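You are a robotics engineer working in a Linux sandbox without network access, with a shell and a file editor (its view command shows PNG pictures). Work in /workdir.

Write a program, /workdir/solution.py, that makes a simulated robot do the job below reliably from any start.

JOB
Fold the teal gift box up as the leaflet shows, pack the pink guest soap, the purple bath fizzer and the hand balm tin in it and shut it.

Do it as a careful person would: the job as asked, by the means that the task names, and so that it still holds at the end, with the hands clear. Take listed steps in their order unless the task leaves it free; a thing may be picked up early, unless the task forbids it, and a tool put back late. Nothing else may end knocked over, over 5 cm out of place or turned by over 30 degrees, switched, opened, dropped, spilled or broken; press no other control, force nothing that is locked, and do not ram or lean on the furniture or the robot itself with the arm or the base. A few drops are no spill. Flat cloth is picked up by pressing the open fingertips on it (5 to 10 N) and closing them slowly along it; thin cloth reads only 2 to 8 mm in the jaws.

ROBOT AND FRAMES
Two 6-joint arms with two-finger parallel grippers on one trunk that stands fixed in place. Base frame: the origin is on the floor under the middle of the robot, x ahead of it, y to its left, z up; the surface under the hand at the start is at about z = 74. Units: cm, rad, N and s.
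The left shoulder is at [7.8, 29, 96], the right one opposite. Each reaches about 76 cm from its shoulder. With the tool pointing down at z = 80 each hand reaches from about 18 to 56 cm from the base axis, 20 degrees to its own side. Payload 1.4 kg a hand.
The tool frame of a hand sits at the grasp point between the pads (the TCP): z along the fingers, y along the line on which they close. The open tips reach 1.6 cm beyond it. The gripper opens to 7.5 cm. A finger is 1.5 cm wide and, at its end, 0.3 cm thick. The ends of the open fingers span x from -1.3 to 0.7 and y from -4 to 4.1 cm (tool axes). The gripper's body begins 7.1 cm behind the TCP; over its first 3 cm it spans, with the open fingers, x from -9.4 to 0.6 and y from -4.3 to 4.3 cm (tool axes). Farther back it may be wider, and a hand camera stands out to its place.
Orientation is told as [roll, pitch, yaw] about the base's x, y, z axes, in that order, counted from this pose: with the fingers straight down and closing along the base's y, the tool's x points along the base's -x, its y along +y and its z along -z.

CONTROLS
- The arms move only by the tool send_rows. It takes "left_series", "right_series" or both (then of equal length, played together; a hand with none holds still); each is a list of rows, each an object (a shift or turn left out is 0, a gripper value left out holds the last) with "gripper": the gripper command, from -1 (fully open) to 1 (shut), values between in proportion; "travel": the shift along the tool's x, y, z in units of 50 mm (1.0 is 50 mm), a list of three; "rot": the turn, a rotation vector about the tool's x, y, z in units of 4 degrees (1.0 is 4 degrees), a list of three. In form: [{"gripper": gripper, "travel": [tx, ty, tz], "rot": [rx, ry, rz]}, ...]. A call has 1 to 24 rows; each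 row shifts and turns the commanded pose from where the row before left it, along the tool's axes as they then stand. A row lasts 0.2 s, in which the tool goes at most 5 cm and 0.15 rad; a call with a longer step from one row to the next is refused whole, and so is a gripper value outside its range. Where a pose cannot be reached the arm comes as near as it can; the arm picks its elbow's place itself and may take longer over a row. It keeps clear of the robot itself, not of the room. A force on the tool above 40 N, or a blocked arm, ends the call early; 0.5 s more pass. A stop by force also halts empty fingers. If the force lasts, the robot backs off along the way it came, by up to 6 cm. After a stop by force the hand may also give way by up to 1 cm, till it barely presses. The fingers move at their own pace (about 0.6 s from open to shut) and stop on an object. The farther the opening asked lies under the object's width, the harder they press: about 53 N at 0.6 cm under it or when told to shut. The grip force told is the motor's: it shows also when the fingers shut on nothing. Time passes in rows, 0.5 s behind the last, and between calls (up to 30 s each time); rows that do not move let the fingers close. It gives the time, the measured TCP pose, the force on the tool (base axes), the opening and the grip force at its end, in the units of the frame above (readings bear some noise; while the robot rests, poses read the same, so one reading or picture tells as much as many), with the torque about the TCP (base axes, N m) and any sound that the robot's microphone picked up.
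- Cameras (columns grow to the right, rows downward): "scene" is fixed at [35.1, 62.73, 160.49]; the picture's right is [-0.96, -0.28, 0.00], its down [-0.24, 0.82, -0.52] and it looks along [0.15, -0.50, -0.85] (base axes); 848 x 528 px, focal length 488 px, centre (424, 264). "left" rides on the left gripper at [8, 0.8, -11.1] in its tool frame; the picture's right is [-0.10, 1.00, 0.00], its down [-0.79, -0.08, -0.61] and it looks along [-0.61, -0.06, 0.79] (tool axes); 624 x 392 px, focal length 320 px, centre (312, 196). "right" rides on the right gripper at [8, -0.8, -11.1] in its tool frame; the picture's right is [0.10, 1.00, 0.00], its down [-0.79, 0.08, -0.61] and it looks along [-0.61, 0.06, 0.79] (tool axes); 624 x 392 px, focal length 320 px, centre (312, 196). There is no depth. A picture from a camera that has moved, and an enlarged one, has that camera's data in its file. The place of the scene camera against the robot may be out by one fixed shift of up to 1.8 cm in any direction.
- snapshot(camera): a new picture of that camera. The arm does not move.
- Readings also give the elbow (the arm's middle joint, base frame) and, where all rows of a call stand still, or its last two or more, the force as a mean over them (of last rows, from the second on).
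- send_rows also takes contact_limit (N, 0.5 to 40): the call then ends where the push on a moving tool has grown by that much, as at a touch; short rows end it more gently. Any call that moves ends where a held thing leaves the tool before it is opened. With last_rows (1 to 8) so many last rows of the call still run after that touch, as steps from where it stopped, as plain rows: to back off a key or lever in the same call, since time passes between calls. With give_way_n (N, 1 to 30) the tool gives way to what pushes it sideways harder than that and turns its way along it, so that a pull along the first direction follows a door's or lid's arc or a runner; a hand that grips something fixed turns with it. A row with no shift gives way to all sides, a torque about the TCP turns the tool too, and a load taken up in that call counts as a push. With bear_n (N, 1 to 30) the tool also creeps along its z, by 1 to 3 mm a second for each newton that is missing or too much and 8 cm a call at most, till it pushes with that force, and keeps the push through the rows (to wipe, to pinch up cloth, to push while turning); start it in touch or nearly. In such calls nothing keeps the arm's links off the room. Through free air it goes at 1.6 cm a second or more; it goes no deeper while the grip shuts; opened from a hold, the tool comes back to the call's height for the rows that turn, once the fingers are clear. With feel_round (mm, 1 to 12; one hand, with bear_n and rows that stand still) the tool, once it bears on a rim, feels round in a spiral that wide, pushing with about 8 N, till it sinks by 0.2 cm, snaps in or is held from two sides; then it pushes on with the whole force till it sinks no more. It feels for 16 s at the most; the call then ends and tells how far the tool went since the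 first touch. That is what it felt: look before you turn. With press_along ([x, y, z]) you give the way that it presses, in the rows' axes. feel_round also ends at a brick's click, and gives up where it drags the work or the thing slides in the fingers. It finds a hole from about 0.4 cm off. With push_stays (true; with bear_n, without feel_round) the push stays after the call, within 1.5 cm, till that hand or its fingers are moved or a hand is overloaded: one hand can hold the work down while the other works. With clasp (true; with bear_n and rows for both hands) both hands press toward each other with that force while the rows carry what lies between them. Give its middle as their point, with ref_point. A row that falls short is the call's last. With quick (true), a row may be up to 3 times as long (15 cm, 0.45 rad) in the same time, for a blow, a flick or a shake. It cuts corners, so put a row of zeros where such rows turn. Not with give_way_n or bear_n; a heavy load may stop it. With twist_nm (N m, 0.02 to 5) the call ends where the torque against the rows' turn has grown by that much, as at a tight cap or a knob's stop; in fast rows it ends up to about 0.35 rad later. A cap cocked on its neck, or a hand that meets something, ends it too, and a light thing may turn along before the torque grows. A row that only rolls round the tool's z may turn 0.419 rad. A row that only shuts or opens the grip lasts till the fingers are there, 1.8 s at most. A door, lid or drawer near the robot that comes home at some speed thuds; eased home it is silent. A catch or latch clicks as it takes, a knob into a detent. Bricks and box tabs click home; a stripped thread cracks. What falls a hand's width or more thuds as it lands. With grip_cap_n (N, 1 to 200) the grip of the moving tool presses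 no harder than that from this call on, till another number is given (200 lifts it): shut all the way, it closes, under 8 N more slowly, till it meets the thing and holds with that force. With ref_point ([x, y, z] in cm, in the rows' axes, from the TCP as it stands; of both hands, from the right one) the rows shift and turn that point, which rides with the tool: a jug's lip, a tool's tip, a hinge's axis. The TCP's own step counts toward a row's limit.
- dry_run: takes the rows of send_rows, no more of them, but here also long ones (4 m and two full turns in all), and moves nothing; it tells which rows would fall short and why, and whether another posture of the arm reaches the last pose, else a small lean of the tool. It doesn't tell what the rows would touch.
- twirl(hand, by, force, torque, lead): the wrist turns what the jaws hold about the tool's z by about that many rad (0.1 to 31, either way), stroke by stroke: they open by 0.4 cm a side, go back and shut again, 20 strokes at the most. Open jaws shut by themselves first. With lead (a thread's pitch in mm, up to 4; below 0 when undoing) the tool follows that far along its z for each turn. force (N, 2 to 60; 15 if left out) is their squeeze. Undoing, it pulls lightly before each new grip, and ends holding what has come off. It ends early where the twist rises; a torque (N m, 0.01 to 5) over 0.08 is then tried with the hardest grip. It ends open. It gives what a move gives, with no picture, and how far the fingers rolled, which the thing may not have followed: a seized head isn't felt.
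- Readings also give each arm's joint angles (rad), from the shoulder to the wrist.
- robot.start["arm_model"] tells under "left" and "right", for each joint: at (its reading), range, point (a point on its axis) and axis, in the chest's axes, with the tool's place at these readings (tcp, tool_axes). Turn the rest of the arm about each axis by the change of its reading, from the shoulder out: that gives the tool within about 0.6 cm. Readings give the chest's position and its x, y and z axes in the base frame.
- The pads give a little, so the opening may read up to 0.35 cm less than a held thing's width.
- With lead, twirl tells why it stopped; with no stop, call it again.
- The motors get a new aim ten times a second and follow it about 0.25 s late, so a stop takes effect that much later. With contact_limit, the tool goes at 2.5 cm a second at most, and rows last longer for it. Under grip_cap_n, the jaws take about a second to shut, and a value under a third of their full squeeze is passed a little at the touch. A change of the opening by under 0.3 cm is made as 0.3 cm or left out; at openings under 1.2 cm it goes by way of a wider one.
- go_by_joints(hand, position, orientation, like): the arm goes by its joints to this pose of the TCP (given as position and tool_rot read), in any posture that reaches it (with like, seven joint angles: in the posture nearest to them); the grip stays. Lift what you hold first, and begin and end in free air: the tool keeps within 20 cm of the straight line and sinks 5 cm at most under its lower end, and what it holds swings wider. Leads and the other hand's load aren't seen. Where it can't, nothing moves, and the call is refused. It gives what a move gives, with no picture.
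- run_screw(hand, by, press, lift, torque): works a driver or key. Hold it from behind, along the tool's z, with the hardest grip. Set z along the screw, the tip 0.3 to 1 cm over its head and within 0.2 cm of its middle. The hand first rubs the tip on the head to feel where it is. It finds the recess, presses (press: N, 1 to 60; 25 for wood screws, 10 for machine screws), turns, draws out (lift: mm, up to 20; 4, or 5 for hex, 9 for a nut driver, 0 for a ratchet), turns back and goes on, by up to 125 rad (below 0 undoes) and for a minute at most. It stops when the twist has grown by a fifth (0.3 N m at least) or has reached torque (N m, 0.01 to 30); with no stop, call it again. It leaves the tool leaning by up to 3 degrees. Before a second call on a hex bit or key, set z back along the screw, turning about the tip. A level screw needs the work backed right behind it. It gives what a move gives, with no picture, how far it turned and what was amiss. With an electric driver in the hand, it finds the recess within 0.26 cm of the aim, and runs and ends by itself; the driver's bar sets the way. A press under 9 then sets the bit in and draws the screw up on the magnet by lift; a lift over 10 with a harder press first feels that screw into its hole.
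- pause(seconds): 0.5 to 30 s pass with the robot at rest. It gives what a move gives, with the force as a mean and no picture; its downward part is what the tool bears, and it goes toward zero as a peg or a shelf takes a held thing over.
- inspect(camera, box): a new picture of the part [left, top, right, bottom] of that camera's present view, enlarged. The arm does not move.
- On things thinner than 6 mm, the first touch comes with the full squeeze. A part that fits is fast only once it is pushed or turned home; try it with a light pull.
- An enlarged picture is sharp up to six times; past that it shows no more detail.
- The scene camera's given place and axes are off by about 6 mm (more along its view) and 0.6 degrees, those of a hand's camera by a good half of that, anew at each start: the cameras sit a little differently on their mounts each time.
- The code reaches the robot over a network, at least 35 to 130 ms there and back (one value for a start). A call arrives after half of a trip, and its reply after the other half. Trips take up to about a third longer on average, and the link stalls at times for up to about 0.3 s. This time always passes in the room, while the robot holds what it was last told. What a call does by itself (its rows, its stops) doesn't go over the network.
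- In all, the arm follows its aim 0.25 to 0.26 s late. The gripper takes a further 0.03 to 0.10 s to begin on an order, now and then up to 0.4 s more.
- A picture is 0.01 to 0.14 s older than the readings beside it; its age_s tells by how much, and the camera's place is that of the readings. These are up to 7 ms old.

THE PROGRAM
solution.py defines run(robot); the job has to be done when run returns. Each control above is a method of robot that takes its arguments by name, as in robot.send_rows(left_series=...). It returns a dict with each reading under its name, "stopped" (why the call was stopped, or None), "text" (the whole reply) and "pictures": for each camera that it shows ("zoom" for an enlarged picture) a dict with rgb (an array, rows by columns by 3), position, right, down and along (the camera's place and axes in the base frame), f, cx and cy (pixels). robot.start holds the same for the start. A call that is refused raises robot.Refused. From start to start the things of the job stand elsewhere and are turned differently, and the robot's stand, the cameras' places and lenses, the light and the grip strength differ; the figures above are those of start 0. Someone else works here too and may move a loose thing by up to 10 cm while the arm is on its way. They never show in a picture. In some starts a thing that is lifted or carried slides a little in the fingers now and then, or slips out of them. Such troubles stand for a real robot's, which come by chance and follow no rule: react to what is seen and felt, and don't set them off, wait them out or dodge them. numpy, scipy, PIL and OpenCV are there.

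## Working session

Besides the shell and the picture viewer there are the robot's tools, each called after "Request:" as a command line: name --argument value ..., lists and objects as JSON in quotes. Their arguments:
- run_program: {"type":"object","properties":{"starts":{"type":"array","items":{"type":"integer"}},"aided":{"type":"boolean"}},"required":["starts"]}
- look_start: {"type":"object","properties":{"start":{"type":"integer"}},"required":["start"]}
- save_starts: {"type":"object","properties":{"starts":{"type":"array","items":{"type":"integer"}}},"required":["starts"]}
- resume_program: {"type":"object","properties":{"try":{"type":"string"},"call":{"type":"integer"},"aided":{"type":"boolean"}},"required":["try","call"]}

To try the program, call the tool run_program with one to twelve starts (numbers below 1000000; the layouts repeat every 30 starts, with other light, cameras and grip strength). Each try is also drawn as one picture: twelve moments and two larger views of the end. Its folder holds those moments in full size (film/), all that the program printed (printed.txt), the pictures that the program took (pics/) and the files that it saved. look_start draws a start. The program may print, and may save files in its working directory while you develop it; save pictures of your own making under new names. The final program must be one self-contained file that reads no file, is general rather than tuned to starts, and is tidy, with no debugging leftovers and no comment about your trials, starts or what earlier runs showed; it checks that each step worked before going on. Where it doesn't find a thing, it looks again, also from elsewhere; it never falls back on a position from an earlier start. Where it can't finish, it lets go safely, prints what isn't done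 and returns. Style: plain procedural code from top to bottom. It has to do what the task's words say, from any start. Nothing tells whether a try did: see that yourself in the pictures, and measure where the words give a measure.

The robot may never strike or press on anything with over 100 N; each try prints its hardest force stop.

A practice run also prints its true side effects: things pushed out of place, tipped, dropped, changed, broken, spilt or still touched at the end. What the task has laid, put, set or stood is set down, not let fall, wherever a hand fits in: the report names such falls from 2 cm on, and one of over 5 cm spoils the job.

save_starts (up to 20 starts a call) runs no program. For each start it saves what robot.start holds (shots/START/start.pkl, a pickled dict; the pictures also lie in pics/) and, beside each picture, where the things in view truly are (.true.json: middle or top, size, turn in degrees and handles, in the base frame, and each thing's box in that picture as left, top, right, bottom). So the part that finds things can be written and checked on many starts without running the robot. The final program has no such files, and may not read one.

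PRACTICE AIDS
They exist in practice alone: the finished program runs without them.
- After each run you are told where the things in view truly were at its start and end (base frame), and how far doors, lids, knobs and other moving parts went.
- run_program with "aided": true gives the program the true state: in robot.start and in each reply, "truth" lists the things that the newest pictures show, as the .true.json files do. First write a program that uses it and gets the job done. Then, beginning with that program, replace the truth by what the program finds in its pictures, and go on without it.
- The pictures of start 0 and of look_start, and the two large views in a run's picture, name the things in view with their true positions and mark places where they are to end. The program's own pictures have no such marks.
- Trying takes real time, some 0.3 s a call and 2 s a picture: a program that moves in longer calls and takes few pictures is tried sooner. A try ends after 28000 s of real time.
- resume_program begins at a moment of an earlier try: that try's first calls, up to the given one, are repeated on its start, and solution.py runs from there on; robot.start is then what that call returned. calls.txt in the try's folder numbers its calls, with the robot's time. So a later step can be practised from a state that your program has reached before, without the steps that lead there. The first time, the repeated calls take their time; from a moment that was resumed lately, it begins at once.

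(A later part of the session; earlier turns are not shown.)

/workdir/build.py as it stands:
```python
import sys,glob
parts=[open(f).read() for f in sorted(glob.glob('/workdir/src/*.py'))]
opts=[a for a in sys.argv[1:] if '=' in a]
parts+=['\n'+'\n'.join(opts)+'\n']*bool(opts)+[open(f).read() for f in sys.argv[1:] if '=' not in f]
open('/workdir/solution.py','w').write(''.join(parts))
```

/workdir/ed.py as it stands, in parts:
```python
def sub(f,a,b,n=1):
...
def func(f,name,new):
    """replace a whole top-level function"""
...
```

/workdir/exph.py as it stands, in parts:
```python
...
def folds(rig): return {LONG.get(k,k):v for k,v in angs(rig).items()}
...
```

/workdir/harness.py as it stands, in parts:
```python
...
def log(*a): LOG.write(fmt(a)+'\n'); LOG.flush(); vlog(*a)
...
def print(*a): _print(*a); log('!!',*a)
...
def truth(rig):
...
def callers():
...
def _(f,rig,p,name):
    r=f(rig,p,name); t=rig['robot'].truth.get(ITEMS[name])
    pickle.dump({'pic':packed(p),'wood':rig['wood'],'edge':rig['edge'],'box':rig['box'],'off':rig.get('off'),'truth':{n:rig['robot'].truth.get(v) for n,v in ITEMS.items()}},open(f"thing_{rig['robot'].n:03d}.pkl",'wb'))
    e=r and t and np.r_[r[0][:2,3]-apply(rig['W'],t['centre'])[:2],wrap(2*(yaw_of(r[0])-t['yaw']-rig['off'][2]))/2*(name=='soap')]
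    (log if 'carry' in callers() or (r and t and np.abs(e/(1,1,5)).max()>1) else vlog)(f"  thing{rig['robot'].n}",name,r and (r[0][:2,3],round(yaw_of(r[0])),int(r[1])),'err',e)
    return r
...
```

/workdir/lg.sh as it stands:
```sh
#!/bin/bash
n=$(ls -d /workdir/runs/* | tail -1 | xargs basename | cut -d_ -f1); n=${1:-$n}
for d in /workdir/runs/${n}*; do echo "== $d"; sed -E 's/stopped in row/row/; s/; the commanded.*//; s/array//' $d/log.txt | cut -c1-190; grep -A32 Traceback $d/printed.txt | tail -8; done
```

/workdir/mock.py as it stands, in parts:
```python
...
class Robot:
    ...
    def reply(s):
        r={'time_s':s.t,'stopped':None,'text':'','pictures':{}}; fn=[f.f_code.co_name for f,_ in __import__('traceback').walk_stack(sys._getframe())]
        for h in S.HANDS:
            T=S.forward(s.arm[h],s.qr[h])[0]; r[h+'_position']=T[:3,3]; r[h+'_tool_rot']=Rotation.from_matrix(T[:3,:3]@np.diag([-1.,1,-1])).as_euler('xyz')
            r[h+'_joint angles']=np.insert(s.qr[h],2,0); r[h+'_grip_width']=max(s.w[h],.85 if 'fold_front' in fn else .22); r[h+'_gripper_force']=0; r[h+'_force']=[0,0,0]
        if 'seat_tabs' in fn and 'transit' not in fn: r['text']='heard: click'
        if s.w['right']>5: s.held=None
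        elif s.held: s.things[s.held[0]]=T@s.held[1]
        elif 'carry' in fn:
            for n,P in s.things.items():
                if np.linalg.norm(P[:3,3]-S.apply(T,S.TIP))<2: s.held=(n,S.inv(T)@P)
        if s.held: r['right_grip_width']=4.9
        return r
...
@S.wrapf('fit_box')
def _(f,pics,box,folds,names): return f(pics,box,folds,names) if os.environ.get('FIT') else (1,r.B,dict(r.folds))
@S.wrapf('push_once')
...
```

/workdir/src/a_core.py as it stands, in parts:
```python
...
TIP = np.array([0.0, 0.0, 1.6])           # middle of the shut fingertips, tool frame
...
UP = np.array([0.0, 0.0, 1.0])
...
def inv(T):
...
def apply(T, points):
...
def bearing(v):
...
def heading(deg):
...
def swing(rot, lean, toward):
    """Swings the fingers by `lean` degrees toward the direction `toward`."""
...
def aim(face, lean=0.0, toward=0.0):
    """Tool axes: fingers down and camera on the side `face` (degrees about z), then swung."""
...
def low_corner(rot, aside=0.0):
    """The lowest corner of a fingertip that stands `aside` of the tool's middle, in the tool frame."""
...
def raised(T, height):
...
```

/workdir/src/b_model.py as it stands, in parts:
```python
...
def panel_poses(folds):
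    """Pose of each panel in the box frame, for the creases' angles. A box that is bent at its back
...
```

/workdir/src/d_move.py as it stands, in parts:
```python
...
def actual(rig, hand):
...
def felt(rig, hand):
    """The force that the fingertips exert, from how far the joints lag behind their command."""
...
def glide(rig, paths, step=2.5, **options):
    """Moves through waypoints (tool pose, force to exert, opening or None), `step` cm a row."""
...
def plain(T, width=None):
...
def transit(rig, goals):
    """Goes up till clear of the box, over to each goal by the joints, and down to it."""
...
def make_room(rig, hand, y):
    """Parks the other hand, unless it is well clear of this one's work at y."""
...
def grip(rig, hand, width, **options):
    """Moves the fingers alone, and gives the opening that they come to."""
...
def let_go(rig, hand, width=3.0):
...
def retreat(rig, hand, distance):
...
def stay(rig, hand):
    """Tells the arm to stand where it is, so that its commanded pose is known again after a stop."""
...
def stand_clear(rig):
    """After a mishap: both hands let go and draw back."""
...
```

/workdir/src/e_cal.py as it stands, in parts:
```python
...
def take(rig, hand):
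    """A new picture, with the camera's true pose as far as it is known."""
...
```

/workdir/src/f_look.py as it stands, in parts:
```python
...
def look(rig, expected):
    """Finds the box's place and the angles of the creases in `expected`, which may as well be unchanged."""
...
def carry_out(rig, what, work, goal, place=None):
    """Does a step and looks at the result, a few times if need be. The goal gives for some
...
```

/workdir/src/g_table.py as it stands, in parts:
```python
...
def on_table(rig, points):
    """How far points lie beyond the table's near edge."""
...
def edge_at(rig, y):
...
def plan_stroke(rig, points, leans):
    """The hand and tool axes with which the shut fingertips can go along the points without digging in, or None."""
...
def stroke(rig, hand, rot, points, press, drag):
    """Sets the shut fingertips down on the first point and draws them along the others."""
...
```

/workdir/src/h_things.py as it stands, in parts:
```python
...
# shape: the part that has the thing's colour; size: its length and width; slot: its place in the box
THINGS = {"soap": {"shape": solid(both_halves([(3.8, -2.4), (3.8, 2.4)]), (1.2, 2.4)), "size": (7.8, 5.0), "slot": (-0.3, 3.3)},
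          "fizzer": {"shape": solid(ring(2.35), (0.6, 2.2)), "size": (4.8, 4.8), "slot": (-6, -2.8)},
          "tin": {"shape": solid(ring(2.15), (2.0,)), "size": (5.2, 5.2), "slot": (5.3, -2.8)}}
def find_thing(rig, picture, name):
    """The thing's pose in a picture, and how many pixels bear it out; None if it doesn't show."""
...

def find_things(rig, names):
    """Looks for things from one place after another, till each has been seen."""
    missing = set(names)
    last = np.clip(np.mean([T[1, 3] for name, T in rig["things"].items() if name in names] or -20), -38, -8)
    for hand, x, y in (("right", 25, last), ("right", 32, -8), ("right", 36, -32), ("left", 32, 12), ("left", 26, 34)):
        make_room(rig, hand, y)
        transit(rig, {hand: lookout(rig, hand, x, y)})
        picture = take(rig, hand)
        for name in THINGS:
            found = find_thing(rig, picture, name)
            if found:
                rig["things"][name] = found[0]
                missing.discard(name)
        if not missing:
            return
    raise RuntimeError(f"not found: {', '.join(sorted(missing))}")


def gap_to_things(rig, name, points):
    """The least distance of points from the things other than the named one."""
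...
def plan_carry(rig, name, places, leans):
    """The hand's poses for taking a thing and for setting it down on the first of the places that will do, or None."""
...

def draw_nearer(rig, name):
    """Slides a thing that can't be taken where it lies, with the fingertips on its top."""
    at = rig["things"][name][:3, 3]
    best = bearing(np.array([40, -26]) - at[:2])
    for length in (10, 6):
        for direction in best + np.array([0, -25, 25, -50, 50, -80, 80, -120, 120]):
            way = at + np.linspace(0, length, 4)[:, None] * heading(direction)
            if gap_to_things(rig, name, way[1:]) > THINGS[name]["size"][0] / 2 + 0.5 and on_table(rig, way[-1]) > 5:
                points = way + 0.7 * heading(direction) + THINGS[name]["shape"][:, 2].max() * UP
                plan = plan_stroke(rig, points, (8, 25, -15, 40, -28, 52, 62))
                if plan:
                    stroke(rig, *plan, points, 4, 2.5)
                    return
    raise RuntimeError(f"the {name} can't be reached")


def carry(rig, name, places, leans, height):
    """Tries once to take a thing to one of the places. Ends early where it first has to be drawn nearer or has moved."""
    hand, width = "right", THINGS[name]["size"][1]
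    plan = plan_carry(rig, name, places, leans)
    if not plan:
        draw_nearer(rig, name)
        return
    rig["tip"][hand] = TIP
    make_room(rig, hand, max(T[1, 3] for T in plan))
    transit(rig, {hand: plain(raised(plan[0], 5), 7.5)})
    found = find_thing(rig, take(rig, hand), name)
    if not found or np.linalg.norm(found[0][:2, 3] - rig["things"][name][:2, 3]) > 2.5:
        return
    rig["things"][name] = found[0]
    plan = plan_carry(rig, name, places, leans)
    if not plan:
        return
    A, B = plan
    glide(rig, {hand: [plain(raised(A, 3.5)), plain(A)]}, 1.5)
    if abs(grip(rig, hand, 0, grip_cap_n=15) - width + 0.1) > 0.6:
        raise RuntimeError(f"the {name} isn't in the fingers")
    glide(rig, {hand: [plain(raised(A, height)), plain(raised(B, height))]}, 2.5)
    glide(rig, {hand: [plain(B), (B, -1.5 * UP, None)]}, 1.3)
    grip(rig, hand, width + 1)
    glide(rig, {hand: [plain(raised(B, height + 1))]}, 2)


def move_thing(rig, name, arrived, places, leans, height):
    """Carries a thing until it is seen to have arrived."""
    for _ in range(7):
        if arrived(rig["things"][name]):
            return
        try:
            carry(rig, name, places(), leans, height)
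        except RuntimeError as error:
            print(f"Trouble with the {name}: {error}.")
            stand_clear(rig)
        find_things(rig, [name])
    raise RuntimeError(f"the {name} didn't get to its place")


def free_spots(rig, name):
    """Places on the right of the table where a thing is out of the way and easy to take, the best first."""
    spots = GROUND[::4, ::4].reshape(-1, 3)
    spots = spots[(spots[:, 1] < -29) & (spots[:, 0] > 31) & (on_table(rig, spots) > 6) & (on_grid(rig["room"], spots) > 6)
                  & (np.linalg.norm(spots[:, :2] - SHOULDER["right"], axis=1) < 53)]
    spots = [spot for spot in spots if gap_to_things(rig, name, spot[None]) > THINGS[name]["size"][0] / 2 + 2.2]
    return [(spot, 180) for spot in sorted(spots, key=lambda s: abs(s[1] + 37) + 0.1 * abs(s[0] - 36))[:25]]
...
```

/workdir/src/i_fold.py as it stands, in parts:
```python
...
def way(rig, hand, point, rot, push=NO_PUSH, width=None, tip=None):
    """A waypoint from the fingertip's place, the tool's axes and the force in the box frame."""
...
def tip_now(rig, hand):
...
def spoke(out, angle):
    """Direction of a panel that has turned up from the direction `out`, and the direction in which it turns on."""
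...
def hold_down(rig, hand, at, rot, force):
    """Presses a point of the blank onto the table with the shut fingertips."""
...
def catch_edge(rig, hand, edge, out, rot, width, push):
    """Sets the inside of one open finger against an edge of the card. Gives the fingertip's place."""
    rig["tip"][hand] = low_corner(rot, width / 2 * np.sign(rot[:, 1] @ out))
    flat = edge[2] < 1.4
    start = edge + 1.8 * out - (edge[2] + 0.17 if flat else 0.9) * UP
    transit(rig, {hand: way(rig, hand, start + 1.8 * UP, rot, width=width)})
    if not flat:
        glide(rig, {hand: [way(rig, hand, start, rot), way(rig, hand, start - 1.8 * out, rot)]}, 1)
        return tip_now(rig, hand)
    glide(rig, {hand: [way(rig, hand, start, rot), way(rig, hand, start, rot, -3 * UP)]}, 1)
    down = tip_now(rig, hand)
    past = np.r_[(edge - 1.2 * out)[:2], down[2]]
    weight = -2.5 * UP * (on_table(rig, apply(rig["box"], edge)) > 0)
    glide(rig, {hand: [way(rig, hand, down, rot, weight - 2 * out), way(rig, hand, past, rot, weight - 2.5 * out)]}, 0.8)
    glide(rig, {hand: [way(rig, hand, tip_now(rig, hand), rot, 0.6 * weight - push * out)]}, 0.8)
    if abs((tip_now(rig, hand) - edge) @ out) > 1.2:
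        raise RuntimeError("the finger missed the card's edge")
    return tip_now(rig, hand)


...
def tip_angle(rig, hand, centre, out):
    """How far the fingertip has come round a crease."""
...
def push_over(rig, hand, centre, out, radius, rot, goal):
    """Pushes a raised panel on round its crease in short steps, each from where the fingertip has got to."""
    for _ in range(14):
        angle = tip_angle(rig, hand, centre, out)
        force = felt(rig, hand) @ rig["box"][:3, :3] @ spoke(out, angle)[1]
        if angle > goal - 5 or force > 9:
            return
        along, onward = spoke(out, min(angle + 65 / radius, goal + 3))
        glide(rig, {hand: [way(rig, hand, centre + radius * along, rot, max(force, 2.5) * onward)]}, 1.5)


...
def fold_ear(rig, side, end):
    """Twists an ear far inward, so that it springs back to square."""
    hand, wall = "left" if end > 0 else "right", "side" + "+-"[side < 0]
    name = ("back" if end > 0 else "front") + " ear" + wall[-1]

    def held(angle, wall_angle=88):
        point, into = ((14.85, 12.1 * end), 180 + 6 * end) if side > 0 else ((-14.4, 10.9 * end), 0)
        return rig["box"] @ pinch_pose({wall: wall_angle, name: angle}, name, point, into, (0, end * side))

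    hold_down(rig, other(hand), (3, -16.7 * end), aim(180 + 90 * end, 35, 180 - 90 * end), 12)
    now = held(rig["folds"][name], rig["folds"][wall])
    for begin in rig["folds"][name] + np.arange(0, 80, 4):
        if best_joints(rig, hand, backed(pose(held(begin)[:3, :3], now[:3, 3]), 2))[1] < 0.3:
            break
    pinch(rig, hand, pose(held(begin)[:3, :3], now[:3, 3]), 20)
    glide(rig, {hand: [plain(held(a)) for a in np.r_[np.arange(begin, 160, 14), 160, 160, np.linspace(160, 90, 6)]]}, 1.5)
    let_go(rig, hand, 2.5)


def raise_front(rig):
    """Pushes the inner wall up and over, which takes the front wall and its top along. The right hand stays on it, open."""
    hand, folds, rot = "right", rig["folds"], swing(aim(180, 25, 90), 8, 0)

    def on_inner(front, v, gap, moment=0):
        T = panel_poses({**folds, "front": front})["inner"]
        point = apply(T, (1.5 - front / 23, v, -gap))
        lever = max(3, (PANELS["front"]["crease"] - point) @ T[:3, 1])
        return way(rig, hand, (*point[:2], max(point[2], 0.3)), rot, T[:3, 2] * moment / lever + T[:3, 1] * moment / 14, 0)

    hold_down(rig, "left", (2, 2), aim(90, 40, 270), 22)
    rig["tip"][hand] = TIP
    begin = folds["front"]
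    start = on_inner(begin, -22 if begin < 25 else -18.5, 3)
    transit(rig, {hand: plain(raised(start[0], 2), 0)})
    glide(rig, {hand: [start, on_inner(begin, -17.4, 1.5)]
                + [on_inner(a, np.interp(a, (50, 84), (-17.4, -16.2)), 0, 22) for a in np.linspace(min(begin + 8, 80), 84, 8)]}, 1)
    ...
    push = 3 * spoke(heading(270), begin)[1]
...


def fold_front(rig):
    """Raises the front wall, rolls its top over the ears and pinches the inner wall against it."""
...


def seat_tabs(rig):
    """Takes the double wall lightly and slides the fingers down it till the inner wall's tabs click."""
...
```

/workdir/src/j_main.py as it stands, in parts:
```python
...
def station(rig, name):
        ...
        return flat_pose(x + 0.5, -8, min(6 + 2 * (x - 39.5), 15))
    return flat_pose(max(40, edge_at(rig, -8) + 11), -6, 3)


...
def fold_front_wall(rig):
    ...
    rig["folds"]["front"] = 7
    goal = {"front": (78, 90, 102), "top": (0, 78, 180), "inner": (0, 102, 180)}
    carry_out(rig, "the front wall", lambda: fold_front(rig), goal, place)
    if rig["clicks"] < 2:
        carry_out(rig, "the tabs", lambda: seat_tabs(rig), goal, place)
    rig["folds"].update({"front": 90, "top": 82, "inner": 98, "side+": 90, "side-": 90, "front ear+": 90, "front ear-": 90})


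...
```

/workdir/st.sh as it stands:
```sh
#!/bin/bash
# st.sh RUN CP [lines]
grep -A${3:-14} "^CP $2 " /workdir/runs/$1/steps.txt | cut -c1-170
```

```bash
cd /workdir; cat > /tmp/e1.py <<'E'
from ed import *
sub('i','''    glide(rig, {hand: [way(rig, hand, tip_now(rig, hand), rot, 0.6 * weight - push * out)]}, 0.8)
''','''    force = push if (down - tip_now(rig, hand)) @ out > 1.2 else 3
    for _ in range(10):
        before = tip_now(rig, hand)
        glide(rig, {hand: [way(rig, hand, (*before[:2], down[2]), rot, 0.6 * weight - force * out)]}, 0.8)
        if (before - tip_now(rig, hand)) @ out < 0.2:
            if force == push:
                break
            force = min(force + 1, push)
''')
sub('i','''    for _ in range(14):
        angle = tip_angle(rig, hand, centre, out)
        force = felt(rig, hand) @ rig["box"][:3, :3] @ spoke(out, angle)[1]
        if angle > goal - 5 or force > 9:
            return
        along, onward = spoke(out, min(angle + 65 / radius, goal + 3))
        glide(rig, {hand: [way(rig, hand, centre + radius * along, rot, max(force, 2.5) * onward)]}, 1.5)
''','''    angle = push = 0
    for _ in range(16):
        before, angle = angle, tip_angle(rig, hand, centre, out)
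        force = felt(rig, hand) @ rig["box"][:3, :3] @ spoke(out, angle)[1]
        if angle > goal - 5 or force > 9:
            return
        along, onward = spoke(out, min(angle + 65 / radius, goal + 3))
        push = max(force, 2.5, (push + 1) * (angle < before + 4))
        glide(rig, {hand: [way(rig, hand, centre + radius * along, rot, push * onward)]}, 1.5)
''')
E
python3 /tmp/e1.py 2>&1 || PYTHONPATH=. python3 /tmp/e1.py
cat > exp.py <<'E'

def rep(rig,tag):
    T,A=truth(rig); P=panel_poses(A); tab=apply(P['inner'],(5,-19.62,.13))
    log(tag,rig['robot'].n,'R',np.round(tip_now(rig,'right'),2).tolist(),'F',rig['box'][:3,:3].T@felt(rig,'right'),'w',rig['reply']['right_grip_width'],rig['reply']['right_gripper_force'],'fti',A['front'],A['top'],A['inner'],'tab',np.round(tab[1:],2).tolist(),'clicks',rig['clicks'])
def tail(rig):
    hand, rot = "right", aim(180, 14, 0)
    rep(rig,'pinched')
    at = tip_now(rig, hand)
    for force in (0, 6, 10, 14, 18, 22, 26):
        height = tip_now(rig, hand)[2]
        if rig["clicks"] < 2 and height > 0.45:
            glide(rig, {hand: [way(rig, hand, (*at[:2], height), rot, -force * UP)] * 2}, 0.8, grip_cap_n=SQ); rep(rig,f' f {force}')
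    glide(rig, {hand: [plain(actual(rig, hand))]})
    let_go(rig,hand,3); rep(rig,'off')
    rot=aim(240,5,0); rig['tip'][hand]=TIP
    transit(rig,{hand:way(rig,hand,(0,at[1]+.1,7),rot,width=2)})
    for force in (0,8,14,20,25,29,0):
        glide(rig,{hand:[way(rig,hand,(0,at[1]+.1,5.6),rot,-force*UP)]},0.8); rep(rig,f' top {force}')
    retreat(rig,hand,4); rep(rig,'off')
    raise SystemExit
import inspect
exec(open('/workdir/src/i_fold.py').read().split('def fold_front(rig):')[1].split('\n\n\n')[0].replace('let_go(rig, hand, 2.5)','tail(rig)').join(['def fold_front(rig):','\n']))
E
python3 build.py "RESUME=('068_start48','4.2')" SQ=7 harness.py exp.py
```

```text
(no output)
```

Request:
resume_program --try "068_start48" --call 216 --aided true

```text
start 48: the program ran to its end; ended at 497 s after 31 calls; force stops 0; side effects: none; picture: runs/069_start48/film.png
truly, at the start (base frame, cm): teal gift box middle [41.6, 11.6, 74.1], turned 17.0 degrees; pink guest soap middle [29.4, -14.4, 75.2], turned -113.0 degrees; teal gift box inside top [41.5, 11.8, 74.3], turned 17.0 degrees; purple bath fizzer middle [48.6, -14.2, 75.1], turned 37.0 degrees; hand balm tin middle [52.4, -26.2, 75.0], turned 71.0 degrees; teal gift box left side middle [29.8, 8.0, 74.1], turned to 0.0 degrees (shut 90.0, open 0.0); teal gift box left back ear middle [26.7, 18.3, 74.1], turned to 0.0 degrees (shut 90.0, open 0.0); teal gift box left front ear middle [32.9, -2.3, 74.1], turned to -0.0 degrees (shut 90.0, open 0.0); teal gift box back wall middle [38.4, 22.0, 74.1], turned to -0.0 degrees (shut 90.0, open 0.0); teal gift box front wall middle [44.7, 1.2, 74.1], turned to -0.0 degrees (shut 90.0, open 0.0); teal gift box left lid wing middle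 [24.5, 28.9, 74.1], turned to 0.0 degrees (shut 90.0, open 0.0); teal gift box wall top middle [45.6, -1.6, 74.1], turned to -0.0 degrees (shut 90.0, open 0.0); teal gift box inner wall middle [46.4, -4.4, 74.1], turned to -0.0 degrees (shut 90.0, open 0.0); teal gift box lid middle [35.4, 31.8, 74.1], turned to 0.0 degrees (shut 90.0, open 0.0); teal gift box right side middle [53.3, 15.2, 74.1], turned to 0.0 degrees (shut 90.0, open 0.0); teal gift box right back ear middle [50.2, 25.5, 74.1], turned to 0.0 degrees (shut 90.0, open 0.0)
truly, at the end (base frame, cm): teal gift box middle [39.7, -6.7, 74.2], turned -7.0 degrees; pink guest soap middle [36.4, -37.9, 75.2], turned 179.0 degrees; teal gift box inside top [39.7, -6.5, 74.3], turned -7.0 degrees; purple bath fizzer middle [46.4, -38.3, 75.1], turned 30.0 degrees; hand balm tin middle [54.1, -38.4, 75.0], turned 69.0 degrees; teal gift box wall top middle [38.7, -14.5, 79.4], turned to 94.0 degrees (shut 90.0, open 0.0); teal gift box front wall middle [38.7, -14.8, 76.8], turned to 89.5 degrees (shut 90.0, open 0.0); teal gift box inner wall middle [38.8, -14.1, 76.8], turned to 85.2 degrees (shut 90.0, open 0.0); teal gift box right back ear middle [47.4, 0.7, 76.8], turned to 80.6 degrees (shut 90.0, open 0.0); teal gift box right front ear middle [45.4, -15.3, 76.8], turned to 89.6 degrees (shut 90.0, open 0.0); teal gift box left front ear middle [32.0, -13.6, 76.8], turned to 89.6 degrees (shut 90.0, open 0.0); teal gift box back wall middle [41.0, 4.1, 74.2], turned to -0.0 degrees (shut 90.0, open 0.0); teal gift box left back ear middle [34.0, 2.3, 76.8], turned to 82.6 degrees (shut 90.0, open 0.0); teal gift box right side middle [49.3, -7.9, 76.8], turned to 89.8 degrees (shut 90.0, open 0.0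); teal gift box left side middle [30.1, -5.5, 76.8], turned to 89.9 degrees (shut 90.0, open 0.0); teal gift box lid middle [42.3, 14.3, 74.1], turned to 0.0 degrees (shut 90.0, open 0.0)
truly, parts that move: teal gift box left side turns from 90 (shut) to 0 (open) degrees: 0 at the start, 0 to 161.1 on the way, 89.9 at the end; teal gift box left back ear turns from 90 (shut) to 0 (open) degrees: 0 at the start, -77.6 to 157.8 on the way, 82.6 at the end; teal gift box left front ear turns from 90 (shut) to 0 (open) degrees: -0 at the start, -77.6 to 156.7 on the way, 89.6 at the end; teal gift box back wall turns from 90 (shut) to 0 (open) degrees: -0 at the start, -1.5 to 1.5 on the way, -0 at the end; teal gift box front wall turns from 90 (shut) to 0 (open) degrees: -0 at the start, -1.7 to 90.7 on the way, 89.5 at the end; teal gift box left lid wing turns from 90 (shut) to 0 (open) degrees: 0 at the start, 0 to 1.4 on the way, 1.3 at the end; teal gift box wall top turns from 90 (shut) to 0 (open) degrees: -0 at the start, -0.1 to 97.5 on the way, 94 at the end; teal gift box inner wall turns from 90 (shut) to 0 (open) degrees: -0 at the start, -0 to 105.6 on the way, 85.2 at the end
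```

```bash
cd /workdir; ./lg.sh
```

```text
== /workdir/runs/069_start48
CP 4.2 call 216 t442 the front wall
pinched 231 R [-3.04, -7.55, 1.22] F [0.5 0. -1.] w 0.85 57.6 fti 89.8 74.7 105.6 tab [-7.46, 0.21] clicks 0
 f 0 232 R [-3.12, -7.54, 1.24] F [0.3 0. -0.4] w 0.92 10.1 fti 89.8 74.7 105.5 tab [-7.45, 0.21] clicks 0
 f 6 233 R [-3.23, -7.65, 1.01] F [0.3 0.1 -5.2] w 0.92 10.7 fti 89.8 74.9 105.4 tab [-7.45, 0.21] clicks 0
 f 10 234 R [-3.29, -7.58, 1.01] F [0.4 0.3 -10.3] w 0.92 10.6 fti 89.7 77.1 103.2 tab [-7.45, 0.18] clicks 0
 SOUND 479.8 heard: click, click
 f 14 235 R [-3.22, -7.65, 0.96] F [0.4 0.2 -14.1] w 0.92 10.5 fti 89.7 80.4 100.0 tab [-7.45, 0.14] clicks 2
off 238 R [-4.27, -7.53, 4.69] F [0. -0.1 0.9] w 3.01 0.0 fti 89.5 80.4 98.8 tab [-7.33, 0.14] clicks 2
 top 0 240 R [0.12, -7.31, 5.96] F [0.5 -0. -2.1] w 2.02 0.0 fti 89.5 80.4 98.8 tab [-7.33, 0.14] clicks 2
 top 8 241 R [-0.04, -7.37, 5.59] F [0.4 0.1 -8.2] w 2.0 0.0 fti 89.6 80.4 98.7 tab [-7.33, 0.14] clicks 2
 top 14 242 R [-0.07, -7.31, 5.54] F [0.3 0. -14.1] w 2.0 0.1 fti 89.5 82.9 96.2 tab [-7.32, 0.11] clicks 2
 top 20 243 R [-0.09, -7.29, 5.48] F [0.3 0. -19.7] w 2.0 0.1 fti 89.7 90.0 89.3 tab [-7.33, 0.01] clicks 2
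 top 25 244 R [-0.11, -7.29, 5.43] F [0.2 0. -24.5] w 2.0 0.1 fti 89.9 92.3 86.9 tab [-7.32, -0.02] clicks 2
 top 29 245 R [-0.26, -7.37, 5.33] F [0. 0. -28.2] w 2.0 0.1 fti 90.5 94.0 85.2 tab [-7.33, -0.05] clicks 2
 top 0 246 R [-0.03, -7.35, 5.59] F [0.4 0.2 -0.5] w 2.02 0.0 fti 89.5 94.0 85.2 tab [-7.32, -0.03] clicks 2
off 247 R [-0.22, -7.39, 9.26] F [0.1 0.3 1.6] w 2.02 0.1 fti 89.5 94.0 85.2 tab [-7.32, -0.03] clicks 2
END wall 90 cpu 1
```

```bash
cd /workdir; cat > /tmp/e1.py <<'E'
from ed import *
sub('i','''    hold_down(rig, "left", (2, 2), aim(90, 40, 270), 22)
    rig["tip"][hand] = TIP
    begin = folds["front"]
''','''    rig["tip"][hand] = TIP
    begin = folds["front"]
''')
func('i','fold_front','''
def straddle_front(rig):
    """Raises a front wall that has sprung back with its top bent: one finger behind it, the other over the inner wall."""
    hand, tilted, rot = "right", swing(aim(180, 20, 90), 8, 0), aim(180, 14, 0)
    rig["tip"][hand] = low_corner(tilted, -3.75)
    upright, push = (-2.4, -8.3, 4.4), 5.5 * heading(90)
    transit(rig, {hand: way(rig, hand, (-2.4, -13.5, 6), tilted, width=7.5)})
    glide(rig, {hand: [way(rig, hand, (-2.4, -13, 3), tilted), way(rig, hand, (-2.4, -11, 3), tilted),
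                       way(rig, hand, upright, tilted, push), way(rig, hand, upright, tilted, push, 3.7, low_corner(tilted, -1.85)),
                       way(rig, hand, upright, rot, push - 3 * UP, 3.7, low_corner(rot, -1.85))]}, 0.7)


def roll_front(rig):
    """Raises the front wall, rolls its top over the ears and pinches the inner wall against it."""
    hand, rot = "right", aim(180, 14, 0)
    curled = rig["folds"]["front"] > 25 and rig["folds"]["top"] + rig["folds"]["inner"] > 85
    hold_down(rig, "left", (2, 2), aim(90, 40, 270), 22)
    (straddle_front if curled else raise_front)(rig)
    retreat(rig, "left", 12)
    for angle, force in ((5, 11), (30, 12), (50, 12), (65, 10), (72, 5), (72, 0))[2 * curled:]:
        v, z = (3.5 + angle / 90) * heading(-angle)[:2] + (-7.3, 5.5)
        width = v + 8.3 + np.interp(angle, (0, 72), (1, 0))
        rig["tip"][hand] = low_corner(rot, width / 2)
        try:
            glide(rig, {hand: [way(rig, hand, (-2.4, v, z), rot, -force * UP, width)]}, 0.5, grip_cap_n=55)
        except RuntimeError:                  # the card gives way between the jaws
            stay(rig, hand)
    down = tip_now(rig, hand)
    rig["tip"][hand] = low_corner(rot)
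    glide(rig, {hand: [way(rig, hand, (down[0], -7.8, down[2]), rot, width=0)] * 3})


def press_top(rig, v):
    """Presses on the top of the double wall, with the fingertips set askew so that one of them meets it."""
    hand, rot = "right", aim(240, 5, 0)
    rig["tip"][hand] = TIP
    transit(rig, {hand: way(rig, hand, (0, v, 7), rot, width=2)})
    for force in (22, 28):
        glide(rig, {hand: [way(rig, hand, (0, v, 5.6), rot, -share * force * UP) for share in (force > 22, 1, 1, 1)]}, 0.8)
        if rig["clicks"] >= 2:
            break
    glide(rig, {hand: [way(rig, hand, (0, v, 5.6), rot), way(rig, hand, (0, v, 9), rot)]}, 1.5)
''')
func('i','seat_tabs','''
def fold_front(rig):
    """Makes the double wall and, holding it lightly, pushes down on it till the inner wall's tabs click."""
    hand, rot = "right", aim(180, 14, 0)
    if rig["folds"]["front"] < 78:
        rig["clicks"] = 0
        roll_front(rig)
    else:
        rig["tip"][hand] = low_corner(rot)
        transit(rig, {hand: way(rig, hand, (0, -7.8, 7), rot, width=5)})
        glide(rig, {hand: [way(rig, hand, (0, -7.8, 2), rot)]}, 1.2)
    if not 0.7 < grip(rig, hand, 0, grip_cap_n=55) < 1.3:
        raise RuntimeError("the inner wall didn't come down")
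    at = tip_now(rig, hand)[:2]
    for force, squeeze in ((6, 7), (12, 7), (16, 7), (20, 7), (24, 7), (28, 7), (28, 5)):
        if rig["clicks"] < 2:
            glide(rig, {hand: [way(rig, hand, (*at, tip_now(rig, hand)[2]), rot, -force * UP)] * 3}, 0.8, grip_cap_n=squeeze)
    glide(rig, {hand: [plain(actual(rig, hand))]})
    let_go(rig, hand)
    press_top(rig, at[1])
    if rig["clicks"] < 2:
        raise RuntimeError("the tabs didn't click")
''')
sub('i','''    for force in (22, 28):
        glide(rig, {hand: [way(rig, hand, (0, v, 5.6), rot, -share * force * UP) for share in (force > 22, 1, 1, 1)]}, 0.8)
        if rig["clicks"] >= 2:
            break
    glide(rig, {hand: [way(rig, hand, (0, v, 5.6), rot), way(rig, hand, (0, v, 9), rot)]}, 1.5)
''','''    glide(rig, {hand: [way(rig, hand, (0, v, 5.6), rot, -share * force * UP) for share in (0, 1, 1, 1, 1)]}, 0.8)
    glide(rig, {hand: [way(rig, hand, (0, v, 5.6), rot), way(rig, hand, (0, v, 9), rot)]}, 1.5)
''')
sub('i','def press_top(rig, v):','def press_top(rig, v, force):')
sub('i','''        if rig["clicks"] < 2:
            glide(rig, {hand: [way(rig, hand, (*at, tip_now(rig, hand)[2]), rot, -force * UP)] * 3}, 0.8, grip_cap_n=squeeze)
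''','''        glide(rig, {hand: [way(rig, hand, (*at, tip_now(rig, hand)[2]), rot, -force * UP)] * 3}, 0.8, grip_cap_n=squeeze)
        if rig["clicks"] >= 2:
            break
''')
sub('i','press_top(rig, at[1])','press_top(rig, at[1], np.clip(force + 4, 22, 28))')
sub('j','''    goal = {"front": (78, 90, 102), "top": (0, 78, 180), "inner": (0, 102, 180)}
    carry_out(rig, "the front wall", lambda: fold_front(rig), goal, place)
    if rig["clicks"] < 2:
        carry_out(rig, "the tabs", lambda: seat_tabs(rig), goal, place)
    rig["folds"].update({"front": 90, "top": 82, "inner": 98, "side+": 90, "side-": 90, "front ear+": 90, "front ear-": 90})
''','''    carry_out(rig, "the front wall", lambda: fold_front(rig), {"front": (78, 90, 102), "top": (0, 88, 180), "inner": (0, 92, 180)}, place)
    rig["folds"].update(dict.fromkeys(("front", "top", "inner", "side+", "side-", "front ear+", "front ear-"), 90))
''')
# things
sub('h','"slot": (-0.3, 3.3)','"slot": (-0.3, 3.6)')
sub('h','"slot": (-6, -2.8)','"slot": (-5.6, -2.9)')
sub('h','''                rig["things"][name] = found[0]
                missing.discard(name)
''','''                missing.discard(name)
                if name not in rig["things"] or has_moved(rig, name, found[0]):
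                    rig["things"][name] = found[0]
''')
sub('h','''def find_things(''','''def has_moved(rig, name, T):
    return np.linalg.norm(T[:2, 3] - rig["things"][name][:2, 3]) > 2.5


def find_things(''')
sub('h','''    if not found or np.linalg.norm(found[0][:2, 3] - rig["things"][name][:2, 3]) > 2.5:
''','''    if not found or has_moved(rig, name, found[0]):
''')
E
PYTHONPATH=. python3 /tmp/e1.py; grep -n "has_moved" src/h_things.py
```

```text
43:def has_moved(rig, name, T):
59:                if name not in rig["things"] or has_moved(rig, name, found[0]):
141:    if not found or has_moved(rig, name, found[0]):
```

```bash
cd /workdir; cat > /tmp/e1.py <<'E'
from ed import *
func('h','draw_nearer','''
def draw_nearer(rig, name):
    """Slides a thing that can't be taken where it lies, with the fingertips on its top."""
    at = rig["things"][name][:3, 3]
    best = bearing(np.array([40, -30]) - at[:2])
    for length in (10, 6):
        for direction in best + np.array([0, -25, 25, -50, 50, -80, 80, -120, 120]):
            track = at + np.linspace(0, length, 4)[:, None] * heading(direction)
            if rig["folds"]["front"] > 45 and (np.abs(apply(inv(rig["box"]), track[-1])[:2]) < (17, 15.5)).all():
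                continue
            if gap_to_things(rig, name, track[1:]) > THINGS[name]["size"][0] / 2 + 0.5 and on_table(rig, track[-1]) > 5:
                points = track + 0.7 * heading(direction) + THINGS[name]["shape"][:, 2].max() * UP
                plan = plan_stroke(rig, points, (8, 25, -15, 40, -28, 52, 62))
                if plan:
                    stroke(rig, *plan, points, 4, 2.5)
                    return
    raise RuntimeError(f"the {name} can't be reached")


def approach(rig, name, places, leans):
    """Brings the hand over a thing and looks again from there. Gives the plan for carrying it, or None."""
    hand = "right"
    rig["tip"][hand] = TIP
    plan = plan_carry(rig, name, places, leans)
    for _ in range(3):
        if not plan:
            return None
        make_room(rig, hand, max(T[1, 3] for T in plan))
        transit(rig, {hand: plain(raised(plan[0], 5), 7.5)})
        found = find_thing(rig, take(rig, hand), name)
        if not found:
            break
        moved, rig["things"][name] = has_moved(rig, name, found[0]), found[0]
        plan = plan_carry(rig, name, places, leans)
        if not moved:
            return plan
    raise RuntimeError("it isn't where it was")
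''')
func('h','carry','''
def carry(rig, name, A, B, height):
    """Takes a thing with the hand at A and sets it down with the hand at B."""
    hand, width = "right", THINGS[name]["size"][1]
    glide(rig, {hand: [plain(raised(A, 3.5)), plain(A)]}, 1.5)
    if abs(grip(rig, hand, 0, grip_cap_n=15) - width + 0.1) > 0.6:
        raise RuntimeError("it isn't in the fingers")
    glide(rig, {hand: [plain(raised(A, height)), plain(raised(B, height))]}, 2.5)
    glide(rig, {hand: [plain(B), (B, -1.5 * UP, None)]}, 1.3)
    if actual(rig, hand)[2, 3] > B[2, 3] + 1.6:
        glide(rig, {hand: [plain(raised(B, height)), plain(raised(A, height)), plain(A)]}, 2)
        raise RuntimeError("something is in its place")
    grip(rig, hand, width + 1)
    glide(rig, {hand: [plain(raised(B, height + 1))]}, 2)
    rig["things"][name] = B @ inv(A) @ rig["things"][name]
''')
func('h','move_thing','''
def move_thing(rig, name, arrived, places, leans, height):
    """Carries a thing to one of the places, or first draws it nearer, until it is seen to have arrived."""
    for _ in range(7):
        if arrived(rig["things"][name]):
            return
        try:
            plan = approach(rig, name, places(), leans)
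            if plan:
                carry(rig, name, *plan, height)
            else:
                draw_nearer(rig, name)
        except RuntimeError as error:
            print(f"Trouble with the {name}: {error}.")
            stand_clear(rig)
            look(rig, {})
        find_things(rig, [name])
    if not arrived(rig["things"][name]):
        raise RuntimeError(f"the {name} didn't get to its place")
''')
sub('j','max(40, edge_at(rig, -8) + 11), -6, 3','max(41.5, edge_at(rig, -8) + 11), -6, 3')
sub('harness.py',"'carry' in callers()","'approach' in callers()")
sub('mock.py',"if 'seat_tabs' in fn and 'transit' not in fn","if 'fold_front' in fn and 'roll_front' not in fn and 'transit' not in fn")
sub('mock.py',"def _(f,pics,box,folds,names): return f(pics,box,folds,names)","def _(f,pics,box,folds,names,c): return f(pics,box,folds,names,c)")
E
PYTHONPATH=. python3 /tmp/e1.py; python3 build.py harness.py; time ./mockall.sh 7 3
```

```text
7: The box is folded, packed and shut. 4 pushes 4 strokes sim 838.
3: The box is folded, packed and shut. 3 pushes 3 strokes sim 832.
2.3 stand catch_edge:9<raise_panel:7 1 7:0.6
2.3 stand transit:11<catch_edge:5 1 7:1.0
2.4 links fold_side:15<carry_out:7 2 7:0.2 3:0.3
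2.4 links fold_side:16<carry_out:7 2 7:1.1 3:1.2
2.4 short fold_side:15<carry_out:7 2 7:0.7 3:0.6
5.2 miss right break_crease:6<carry_out:7 1 3:0.6
real	0m21.556s
user	0m38.671s
sys	0m0.294s
```

```bash
cd /workdir; python3 build.py "RESUME=('068_start37','4.2')" harness.py; grep "^CP 4.2" runs/068_start37/log.txt; grep -n "^def " src/i_fold.py | sed -n 18,30p
```

```text
CP 4.2 call 260 t550 the front wall
195:def fold_side(rig, side):
215:def fold_ear(rig, side, end):
234:def raise_front(rig):
259:def straddle_front(rig):
270:def roll_front(rig):
290:def press_top(rig, v, force):
299:def fold_front(rig):
323:def fold_back(rig):
337:def fold_lid_panel(rig, name):
350:def set_tray_down(rig):
358:def raise_lid(rig):
382:def shut_lid(rig):
```

Request:
resume_program --try "068_start37" --call 260 --aided true

```text
start 37: the program ran to its end; ended at 1047 s after 245 calls; force stops 0; side effects: none; picture: runs/070_start37/film.png
truly, at the start (base frame, cm): teal gift box middle [38.5, 31.3, 74.1], turned -35.0 degrees; pink guest soap middle [36.0, -3.5, 75.2], turned 18.0 degrees; teal gift box inside top [38.6, 31.4, 74.3], turned -35.0 degrees; purple bath fizzer middle [45.2, 2.2, 75.1], turned 44.0 degrees; hand balm tin middle [54.6, -18.2, 75.0], turned 67.0 degrees; teal gift box front wall middle [32.2, 22.5, 74.1], turned to -0.0 degrees (shut 90.0, open 0.0); teal gift box wall top middle [30.5, 20.0, 74.1], turned to -0.0 degrees (shut 90.0, open 0.0); teal gift box inner wall middle [28.8, 17.6, 74.1], turned to -0.0 degrees (shut 90.0, open 0.0); teal gift box left front ear middle [22.2, 29.6, 74.1], turned to -0.0 degrees (shut 90.0, open 0.0); teal gift box left side middle [28.4, 38.4, 74.1], turned to 0.0 degrees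 (shut 90.0, open 0.0); teal gift box right front ear middle [42.3, 15.4, 74.1], turned to -0.0 degrees (shut 90.0, open 0.0); teal gift box right side middle [48.5, 24.2, 74.1], turned to 0.0 degrees (shut 90.0, open 0.0); teal gift box back wall middle [44.8, 40.1, 74.1], turned to -0.0 degrees (shut 90.0, open 0.0); teal gift box left back ear middle [34.7, 47.2, 74.1], turned to 0.0 degrees (shut 90.0, open 0.0); teal gift box right back ear middle [54.7, 32.9, 74.1], turned to 0.0 degrees (shut 90.0, open 0.0); teal gift box lid middle [50.7, 48.5, 74.1], turned to 0.0 degrees (shut 90.0, open 0.0)
truly, at the end (base frame, cm): teal gift box left lid wing middle [32.5, -5.5, 77.3], turned to 96.7 degrees (shut 90.0, open 0.0); teal gift box left side middle [31.9, -6.0, 76.8], turned to 89.7 degrees (shut 90.0, open 0.0); teal gift box lid middle [41.4, -4.5, 79.3], turned to 93.2 degrees (shut 90.0, open 0.0); teal gift box left back ear middle [34.2, 2.1, 76.8], turned to 89.5 degrees (shut 90.0, open 0.0); teal gift box wall top middle [42.1, -13.1, 79.5], turned to 85.8 degrees (shut 90.0, open 0.0); teal gift box lid flap middle [42.0, -12.2, 77.0], turned to 86.6 degrees (shut 90.0, open 0.0); teal gift box inner wall middle [42.1, -12.7, 76.9], turned to 93.4 degrees (shut 90.0, open 0.0); teal gift box front wall middle [42.1, -13.4, 76.8], turned to 89.5 degrees (shut 90.0, open 0.0); teal gift box back wall middle [40.8, 3.0, 76.8], turned to 87.7 degrees (shut 90.0, open 0.0); teal gift box right side middle [51.1, -4.5, 76.8], turned to 89.7 degrees (shut 90.0, open 0.0)
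truly, parts that move: teal gift box front wall turns from 90 (shut) to 0 (open) degrees: -0 at the start, -2 to 90.6 on the way, 89.5 at the end; teal gift box wall top turns from 90 (shut) to 0 (open) degrees: -0 at the start, -0.1 to 98 on the way, 85.8 at the end; teal gift box inner wall turns from 90 (shut) to 0 (open) degrees: -0 at the start, -0 to 108.2 on the way, 93.4 at the end; teal gift box left front ear turns from 90 (shut) to 0 (open) degrees: -0 at the start, -76.9 to 152.2 on the way, 89.6 at the end; teal gift box left side turns from 90 (shut) to 0 (open) degrees: 0 at the start, 0 to 160.8 on the way, 89.7 at the end; teal gift box right front ear turns from 90 (shut) to 0 (open) degrees: -0 at the start, -78.9 to 122 on the way, 89.6 at the end; teal gift box right side turns from 90 (shut) to 0 (open) degrees: 0 at the start, 0 to 161.5 on the way, 89.7 at the end; teal gift box back wall turns from 90 (shut) to 0 (open) degrees: -0 at the start, -1.6 to 90.5 on the way, 87.7 at the end
Trouble with a wing: wing- at 7 degrees.
Trouble with the soap: stopped in row 8 (right hand): the held thing left the tool; the commanded pose is now the measured one.
The box is folded, packed and shut.
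```

```bash
cd /workdir; ./lg.sh
```

```text
== /workdir/runs/070_start37
CP 4.2 call 260 t550 the front wall
 STOP 582.9 row 3 (right hand): the held thing left the tool
 SOUND 591.4 heard: click, click
 look288 [38. -6.4] -5 ag0.97 err[0.2 -0.3] 0.2 front=90/90 top=29/86 inner=68/93
CP 5.0 call 288 t608 fold_lid
CP 5.1 call 288 t608 starting a crease of the lid
 look297 [39.4 -6.7] -7 ag0.98 err[0.2 -0.4] 0.2
 look308 [39.4 -6.8] -7 ag0.97 err[0.2 -0.4] 0.2
CP 5.2 call 308 t652 starting a crease of the lid
 look319 [39.3 -6.8] -7 ag0.97 err[0.1 -0.4] 0.2
CP 5.3 call 319 t680 starting a crease of the lid
 look330 [39.4 -6.8] -7 ag0.97 err[0.1 -0.3] 0.2
CP 5.4 call 330 t709 the back wall
 look339 [39.3 -6.8] -7 ag0.97 err[0. -0.3] 0.2 back=29/29
CP 5.5 call 339 t736 a wing
 look358 [39.2 -6.8] -7 ag0.97 err[-0. -0.3] 0.0 wing-=7/9
!! Trouble with a wing: wing- at 7 degrees.
 look383 [39.2 -6.8] -7 ag0.97 err[-0.1 -0.3] 0.0 wing-=98/97
CP 5.6 call 383 t822 a wing
 look392 [40. -7.4] 6 ag0.98 err[-0. -0.5] 0.2
 look411 [40. -7.3] 6 ag0.97 err[-0. -0.4] 0.0 wing+=103/100
CP 5.7 call 411 t877 the flap
 look424 [40. -6.7] 6 ag0.97 err[-0. -0.2] 0.5 flap=62/58
 look433 [41.5 -6.2] 4 ag0.97 err[-0. -0.3] 0.9
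CP 6.0 call 433 t923 pack
 thing435 fizzer (([53.2, -36.2]), 0, 570) err [-1.1 -0.9 -0.]
 thing437 soap (([35.9, -36.]), 0, 10511) err [-0.7 -0.6 0.3]
 STOP 936.6 row 8 (right hand): the held thing left the tool
!! Trouble with the soap: row 8 (right hand): the held thing left the tool
 look444 [41.5 -6.2] 4 ag0.97 err[-0. -0.4] 0.9
 thing446 fizzer (([53.1, -36.2]), 0, 573) err [-1.1 -0.8 -0.]
 thing448 soap (([35.6, -32.4]), 0, 9300) err [-0.7 -0.6 1.3]
 thing458 fizzer (([53.8, -36.2]), 0, 4713) err [-0.5 -0.8 -0.]
 thing468 tin (([45.8, -36.1]), 0, 4747) err [-0.2 -0.7 -0.]
 look479 [41.4 -6.3] 4 ag0.94 err[-0. -0.4] 0.9
CP 7.0 call 479 t1006 shut
CP 7.1 call 479 t1006 the lid
 look505 [41.4 -6.2] 4 ag0.93 err[-0. -0.5] -0.1 back=86/88 lid=93/93 flap=86/87
!! The box is folded, packed and shut.
END wall 748 cpu 9
```

```bash
cd /workdir; ./st.sh 070_start37 5.5 34 | grep -v push_over; ./st.sh 070_start37 5.6 16 | grep catch;  ./st.sh 070_start37 5.7 8 | grep catch; ./st.sh 070_start37 4.2 24 | tail -11
```

```text
CP 5.5 call 339 t736 a wing
 743 hold_down:8 R[1.5 19.1 0.2] F[0.5 -0.2 -21.8] box[-0. 0.3] -0 t28 
 750 catch_edge:9 L[-15.9 24.1 0.1] F[0.4 -1.2 -6.2] box[-0. 0.3] -0 t28 
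 751 catch_edge:13 L[-16.1 24.2 -0.] F[5.4 -1.6 -6.5] box[-0. 0.3] -0 t28 
 753 catch_edge:17 L[-13.9 24.4 0.6] F[1.1 -0.6 -2.2] box[-0. 0.3] -0 t28 
 754 catch_edge:17 L[-13.2 24.4 0.3] F[1.4 0.2 0.2] box[-0. 0.3] -0 t28 wing-=3
 755 catch_edge:17 L[-13.3 24.4 0.1] F[1.9 0.4 0.5] box[-0. 0.3] -0 t28 wing-=1
 756 catch_edge:17 L[-13.3 24.5 0.1] F[3.3 0.2 -0.4] box[-0. 0.3] -0 t28 
 757 catch_edge:17 L[-13.3 24.5 0.1] F[4.4 0.1 -0.4] box[-0. 0.3] -0 t28 
 758 catch_edge:17 L[-13.3 24.5 0.1] F[5. 0.1 -0.8] box[-0. 0.3] -0 t28 
 761 raise_panel:19 L[-8. 24.6 3.9] F[0.1 -0.3 -0.3] box[-0. 0.3] -0 t28 wing-=9
 767 fold_lid_panel:9 L[-7.1 24.7 0.4] F[0.5 -0.7 -2.] box[-0. 0.3] -0 t28 
 770 fold_lid_panel:10 L[-9.8 24.6 3.1] F[-0.6 0.3 1.7] box[-0. 0.3] -0 t28 
 look358 [39.2 -6.8] -7 ag0.97 err[-0. -0.3] 0.0 wing-=7/9
!! Trouble with a wing: wing- at 7 degrees.
 784 hold_down:8 R[1.6 19.1 0.2] F[0.5 -0.1 -21.8] box[0. 0.3] -0 t28 
 790 catch_edge:9 L[-15.9 24.3 0.1] F[0.9 -2.1 -8.1] box[0. 0.3] -0 t28 
 792 catch_edge:13 L[-16. 24.4 -0.] F[5.6 -2.1 -7.7] box[0. 0.3] -0 t28 
 793 catch_edge:17 L[-13.9 24.5 0.5] F[1.1 -0.7 -3.] box[0. 0.3] -0 t28 
 794 catch_edge:17 L[-13.1 24.5 0.2] F[1.1 0.7 1.2] box[0. 0.3] -0 t28 wing-=7
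 796 catch_edge:17 L[-13.1 24.6 0.1] F[2.3 0.1 -0.5] box[0. 0.3] -0 t28 
 796 catch_edge:17 L[-13.2 24.6 0.] F[3.2 0.3 0.2] box[0. 0.3] -0 t28 
 797 catch_edge:17 L[-13.2 24.6 0.] F[4.3 0.5 0.7] box[0. 0.3] -0 t28 
 798 catch_edge:17 L[-13.2 24.6 0.] F[4.8 0.3 -0.1] box[0. 0.3] -0 t28 
 802 raise_panel:19 L[-13.5 24.6 2.4] F[5.3 -0.1 0.3] box[0. 0.3] -0 t28 wing-=52
 813 fold_lid_panel:9 L[-5.5 24.6 0.8] F[-0.8 -0. -2.7] box[0. 0.3] -0 t28 wing-=172
 815 fold_lid_panel:10 L[-10. 24.6 3.2] F[-0.2 0.3 1.3] box[0. 0.3] -0 t28 wing-=99
 851 catch_edge:9 L[15.2 24.3 0.2] F[-0. -0.5 -3.8] box[0. 0.4] -0 t28 
 853 catch_edge:13 L[14.1 24.4 0.3] F[-4.9 0.4 -1.4] box[0. 0.4] -0 t28 
 854 catch_edge:17 L[13.9 24.4 0.2] F[-3.5 0.1 -0.8] box[0. 0.4] -0 t28 
 855 catch_edge:17 L[13.9 24.4 0.2] F[-4.4 0.1 -0.8] box[0. 0.4] -0 t28 
 856 catch_edge:17 L[14. 24.4 0.3] F[-5.7 0.2 -0.7] box[0. 0.4] -0 t28 
 856 catch_edge:17 L[14. 24.4 0.3] F[-6.3 0.2 -0.7] box[0. 0.4] -0 t28 
 889 catch_edge:9 L[2.5 35.1 0.1] F[-0. -0.5 -4.] box[0. 0.4] -0 t27 
 890 catch_edge:13 L[2.2 33.4 0.] F[0.2 -5.2 -4.3] box[0. 0.4] -0 t27 
 891 catch_edge:17 L[2.3 33.4 0.1] F[-0.6 -6.5 -1.] box[0. 0.4] -0 t27 
 grip right 0.84
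 589 fold_front:14 R[-3.1 -7.7 1.] F[0.2 0.1 -6.] box[-1. 0.5] 0 t0 top=74 inner=106
 590 fold_front:14 R[-3.2 -7.6 0.9] F[0.2 0.1 -11.1] box[-1. 0.5] 0 t0 top=78 inner=102
 SOUND 591.4 heard: click, click
 591 fold_front:14 R[-3.1 -7.7 0.9] F[0.2 0.3 -15.7] box[-1. 0.5] 0 t0 top=80 inner=100
 592 fold_front:17 R[-3.1 -7.6 0.9] F[0.1 0.1 -0.3] box[-1. 0.5] 0 t0 
 594 let_go:2 R[-4.2 -7.7 4.5] F[-0.2 -0.3 1.6] box[-1. 0.5] 0 t0 
 601 press_top:5 R[-0.2 -7.8 5.5] F[0.4 0.7 -21.8] box[-1. 0.5] 0 t0 top=86 inner=93
 603 press_top:6 R[-0. -7.9 8.6] F[-0.2 0.3 1.9] box[-1. 0.5] 0 t0 
 look288 [38. -6.4] -5 ag0.97 err[0.2 -0.3] 0.2 front=90/90 top=29/86 inner=68/93
CP 5.0 call 288 t608 fold_lid
```

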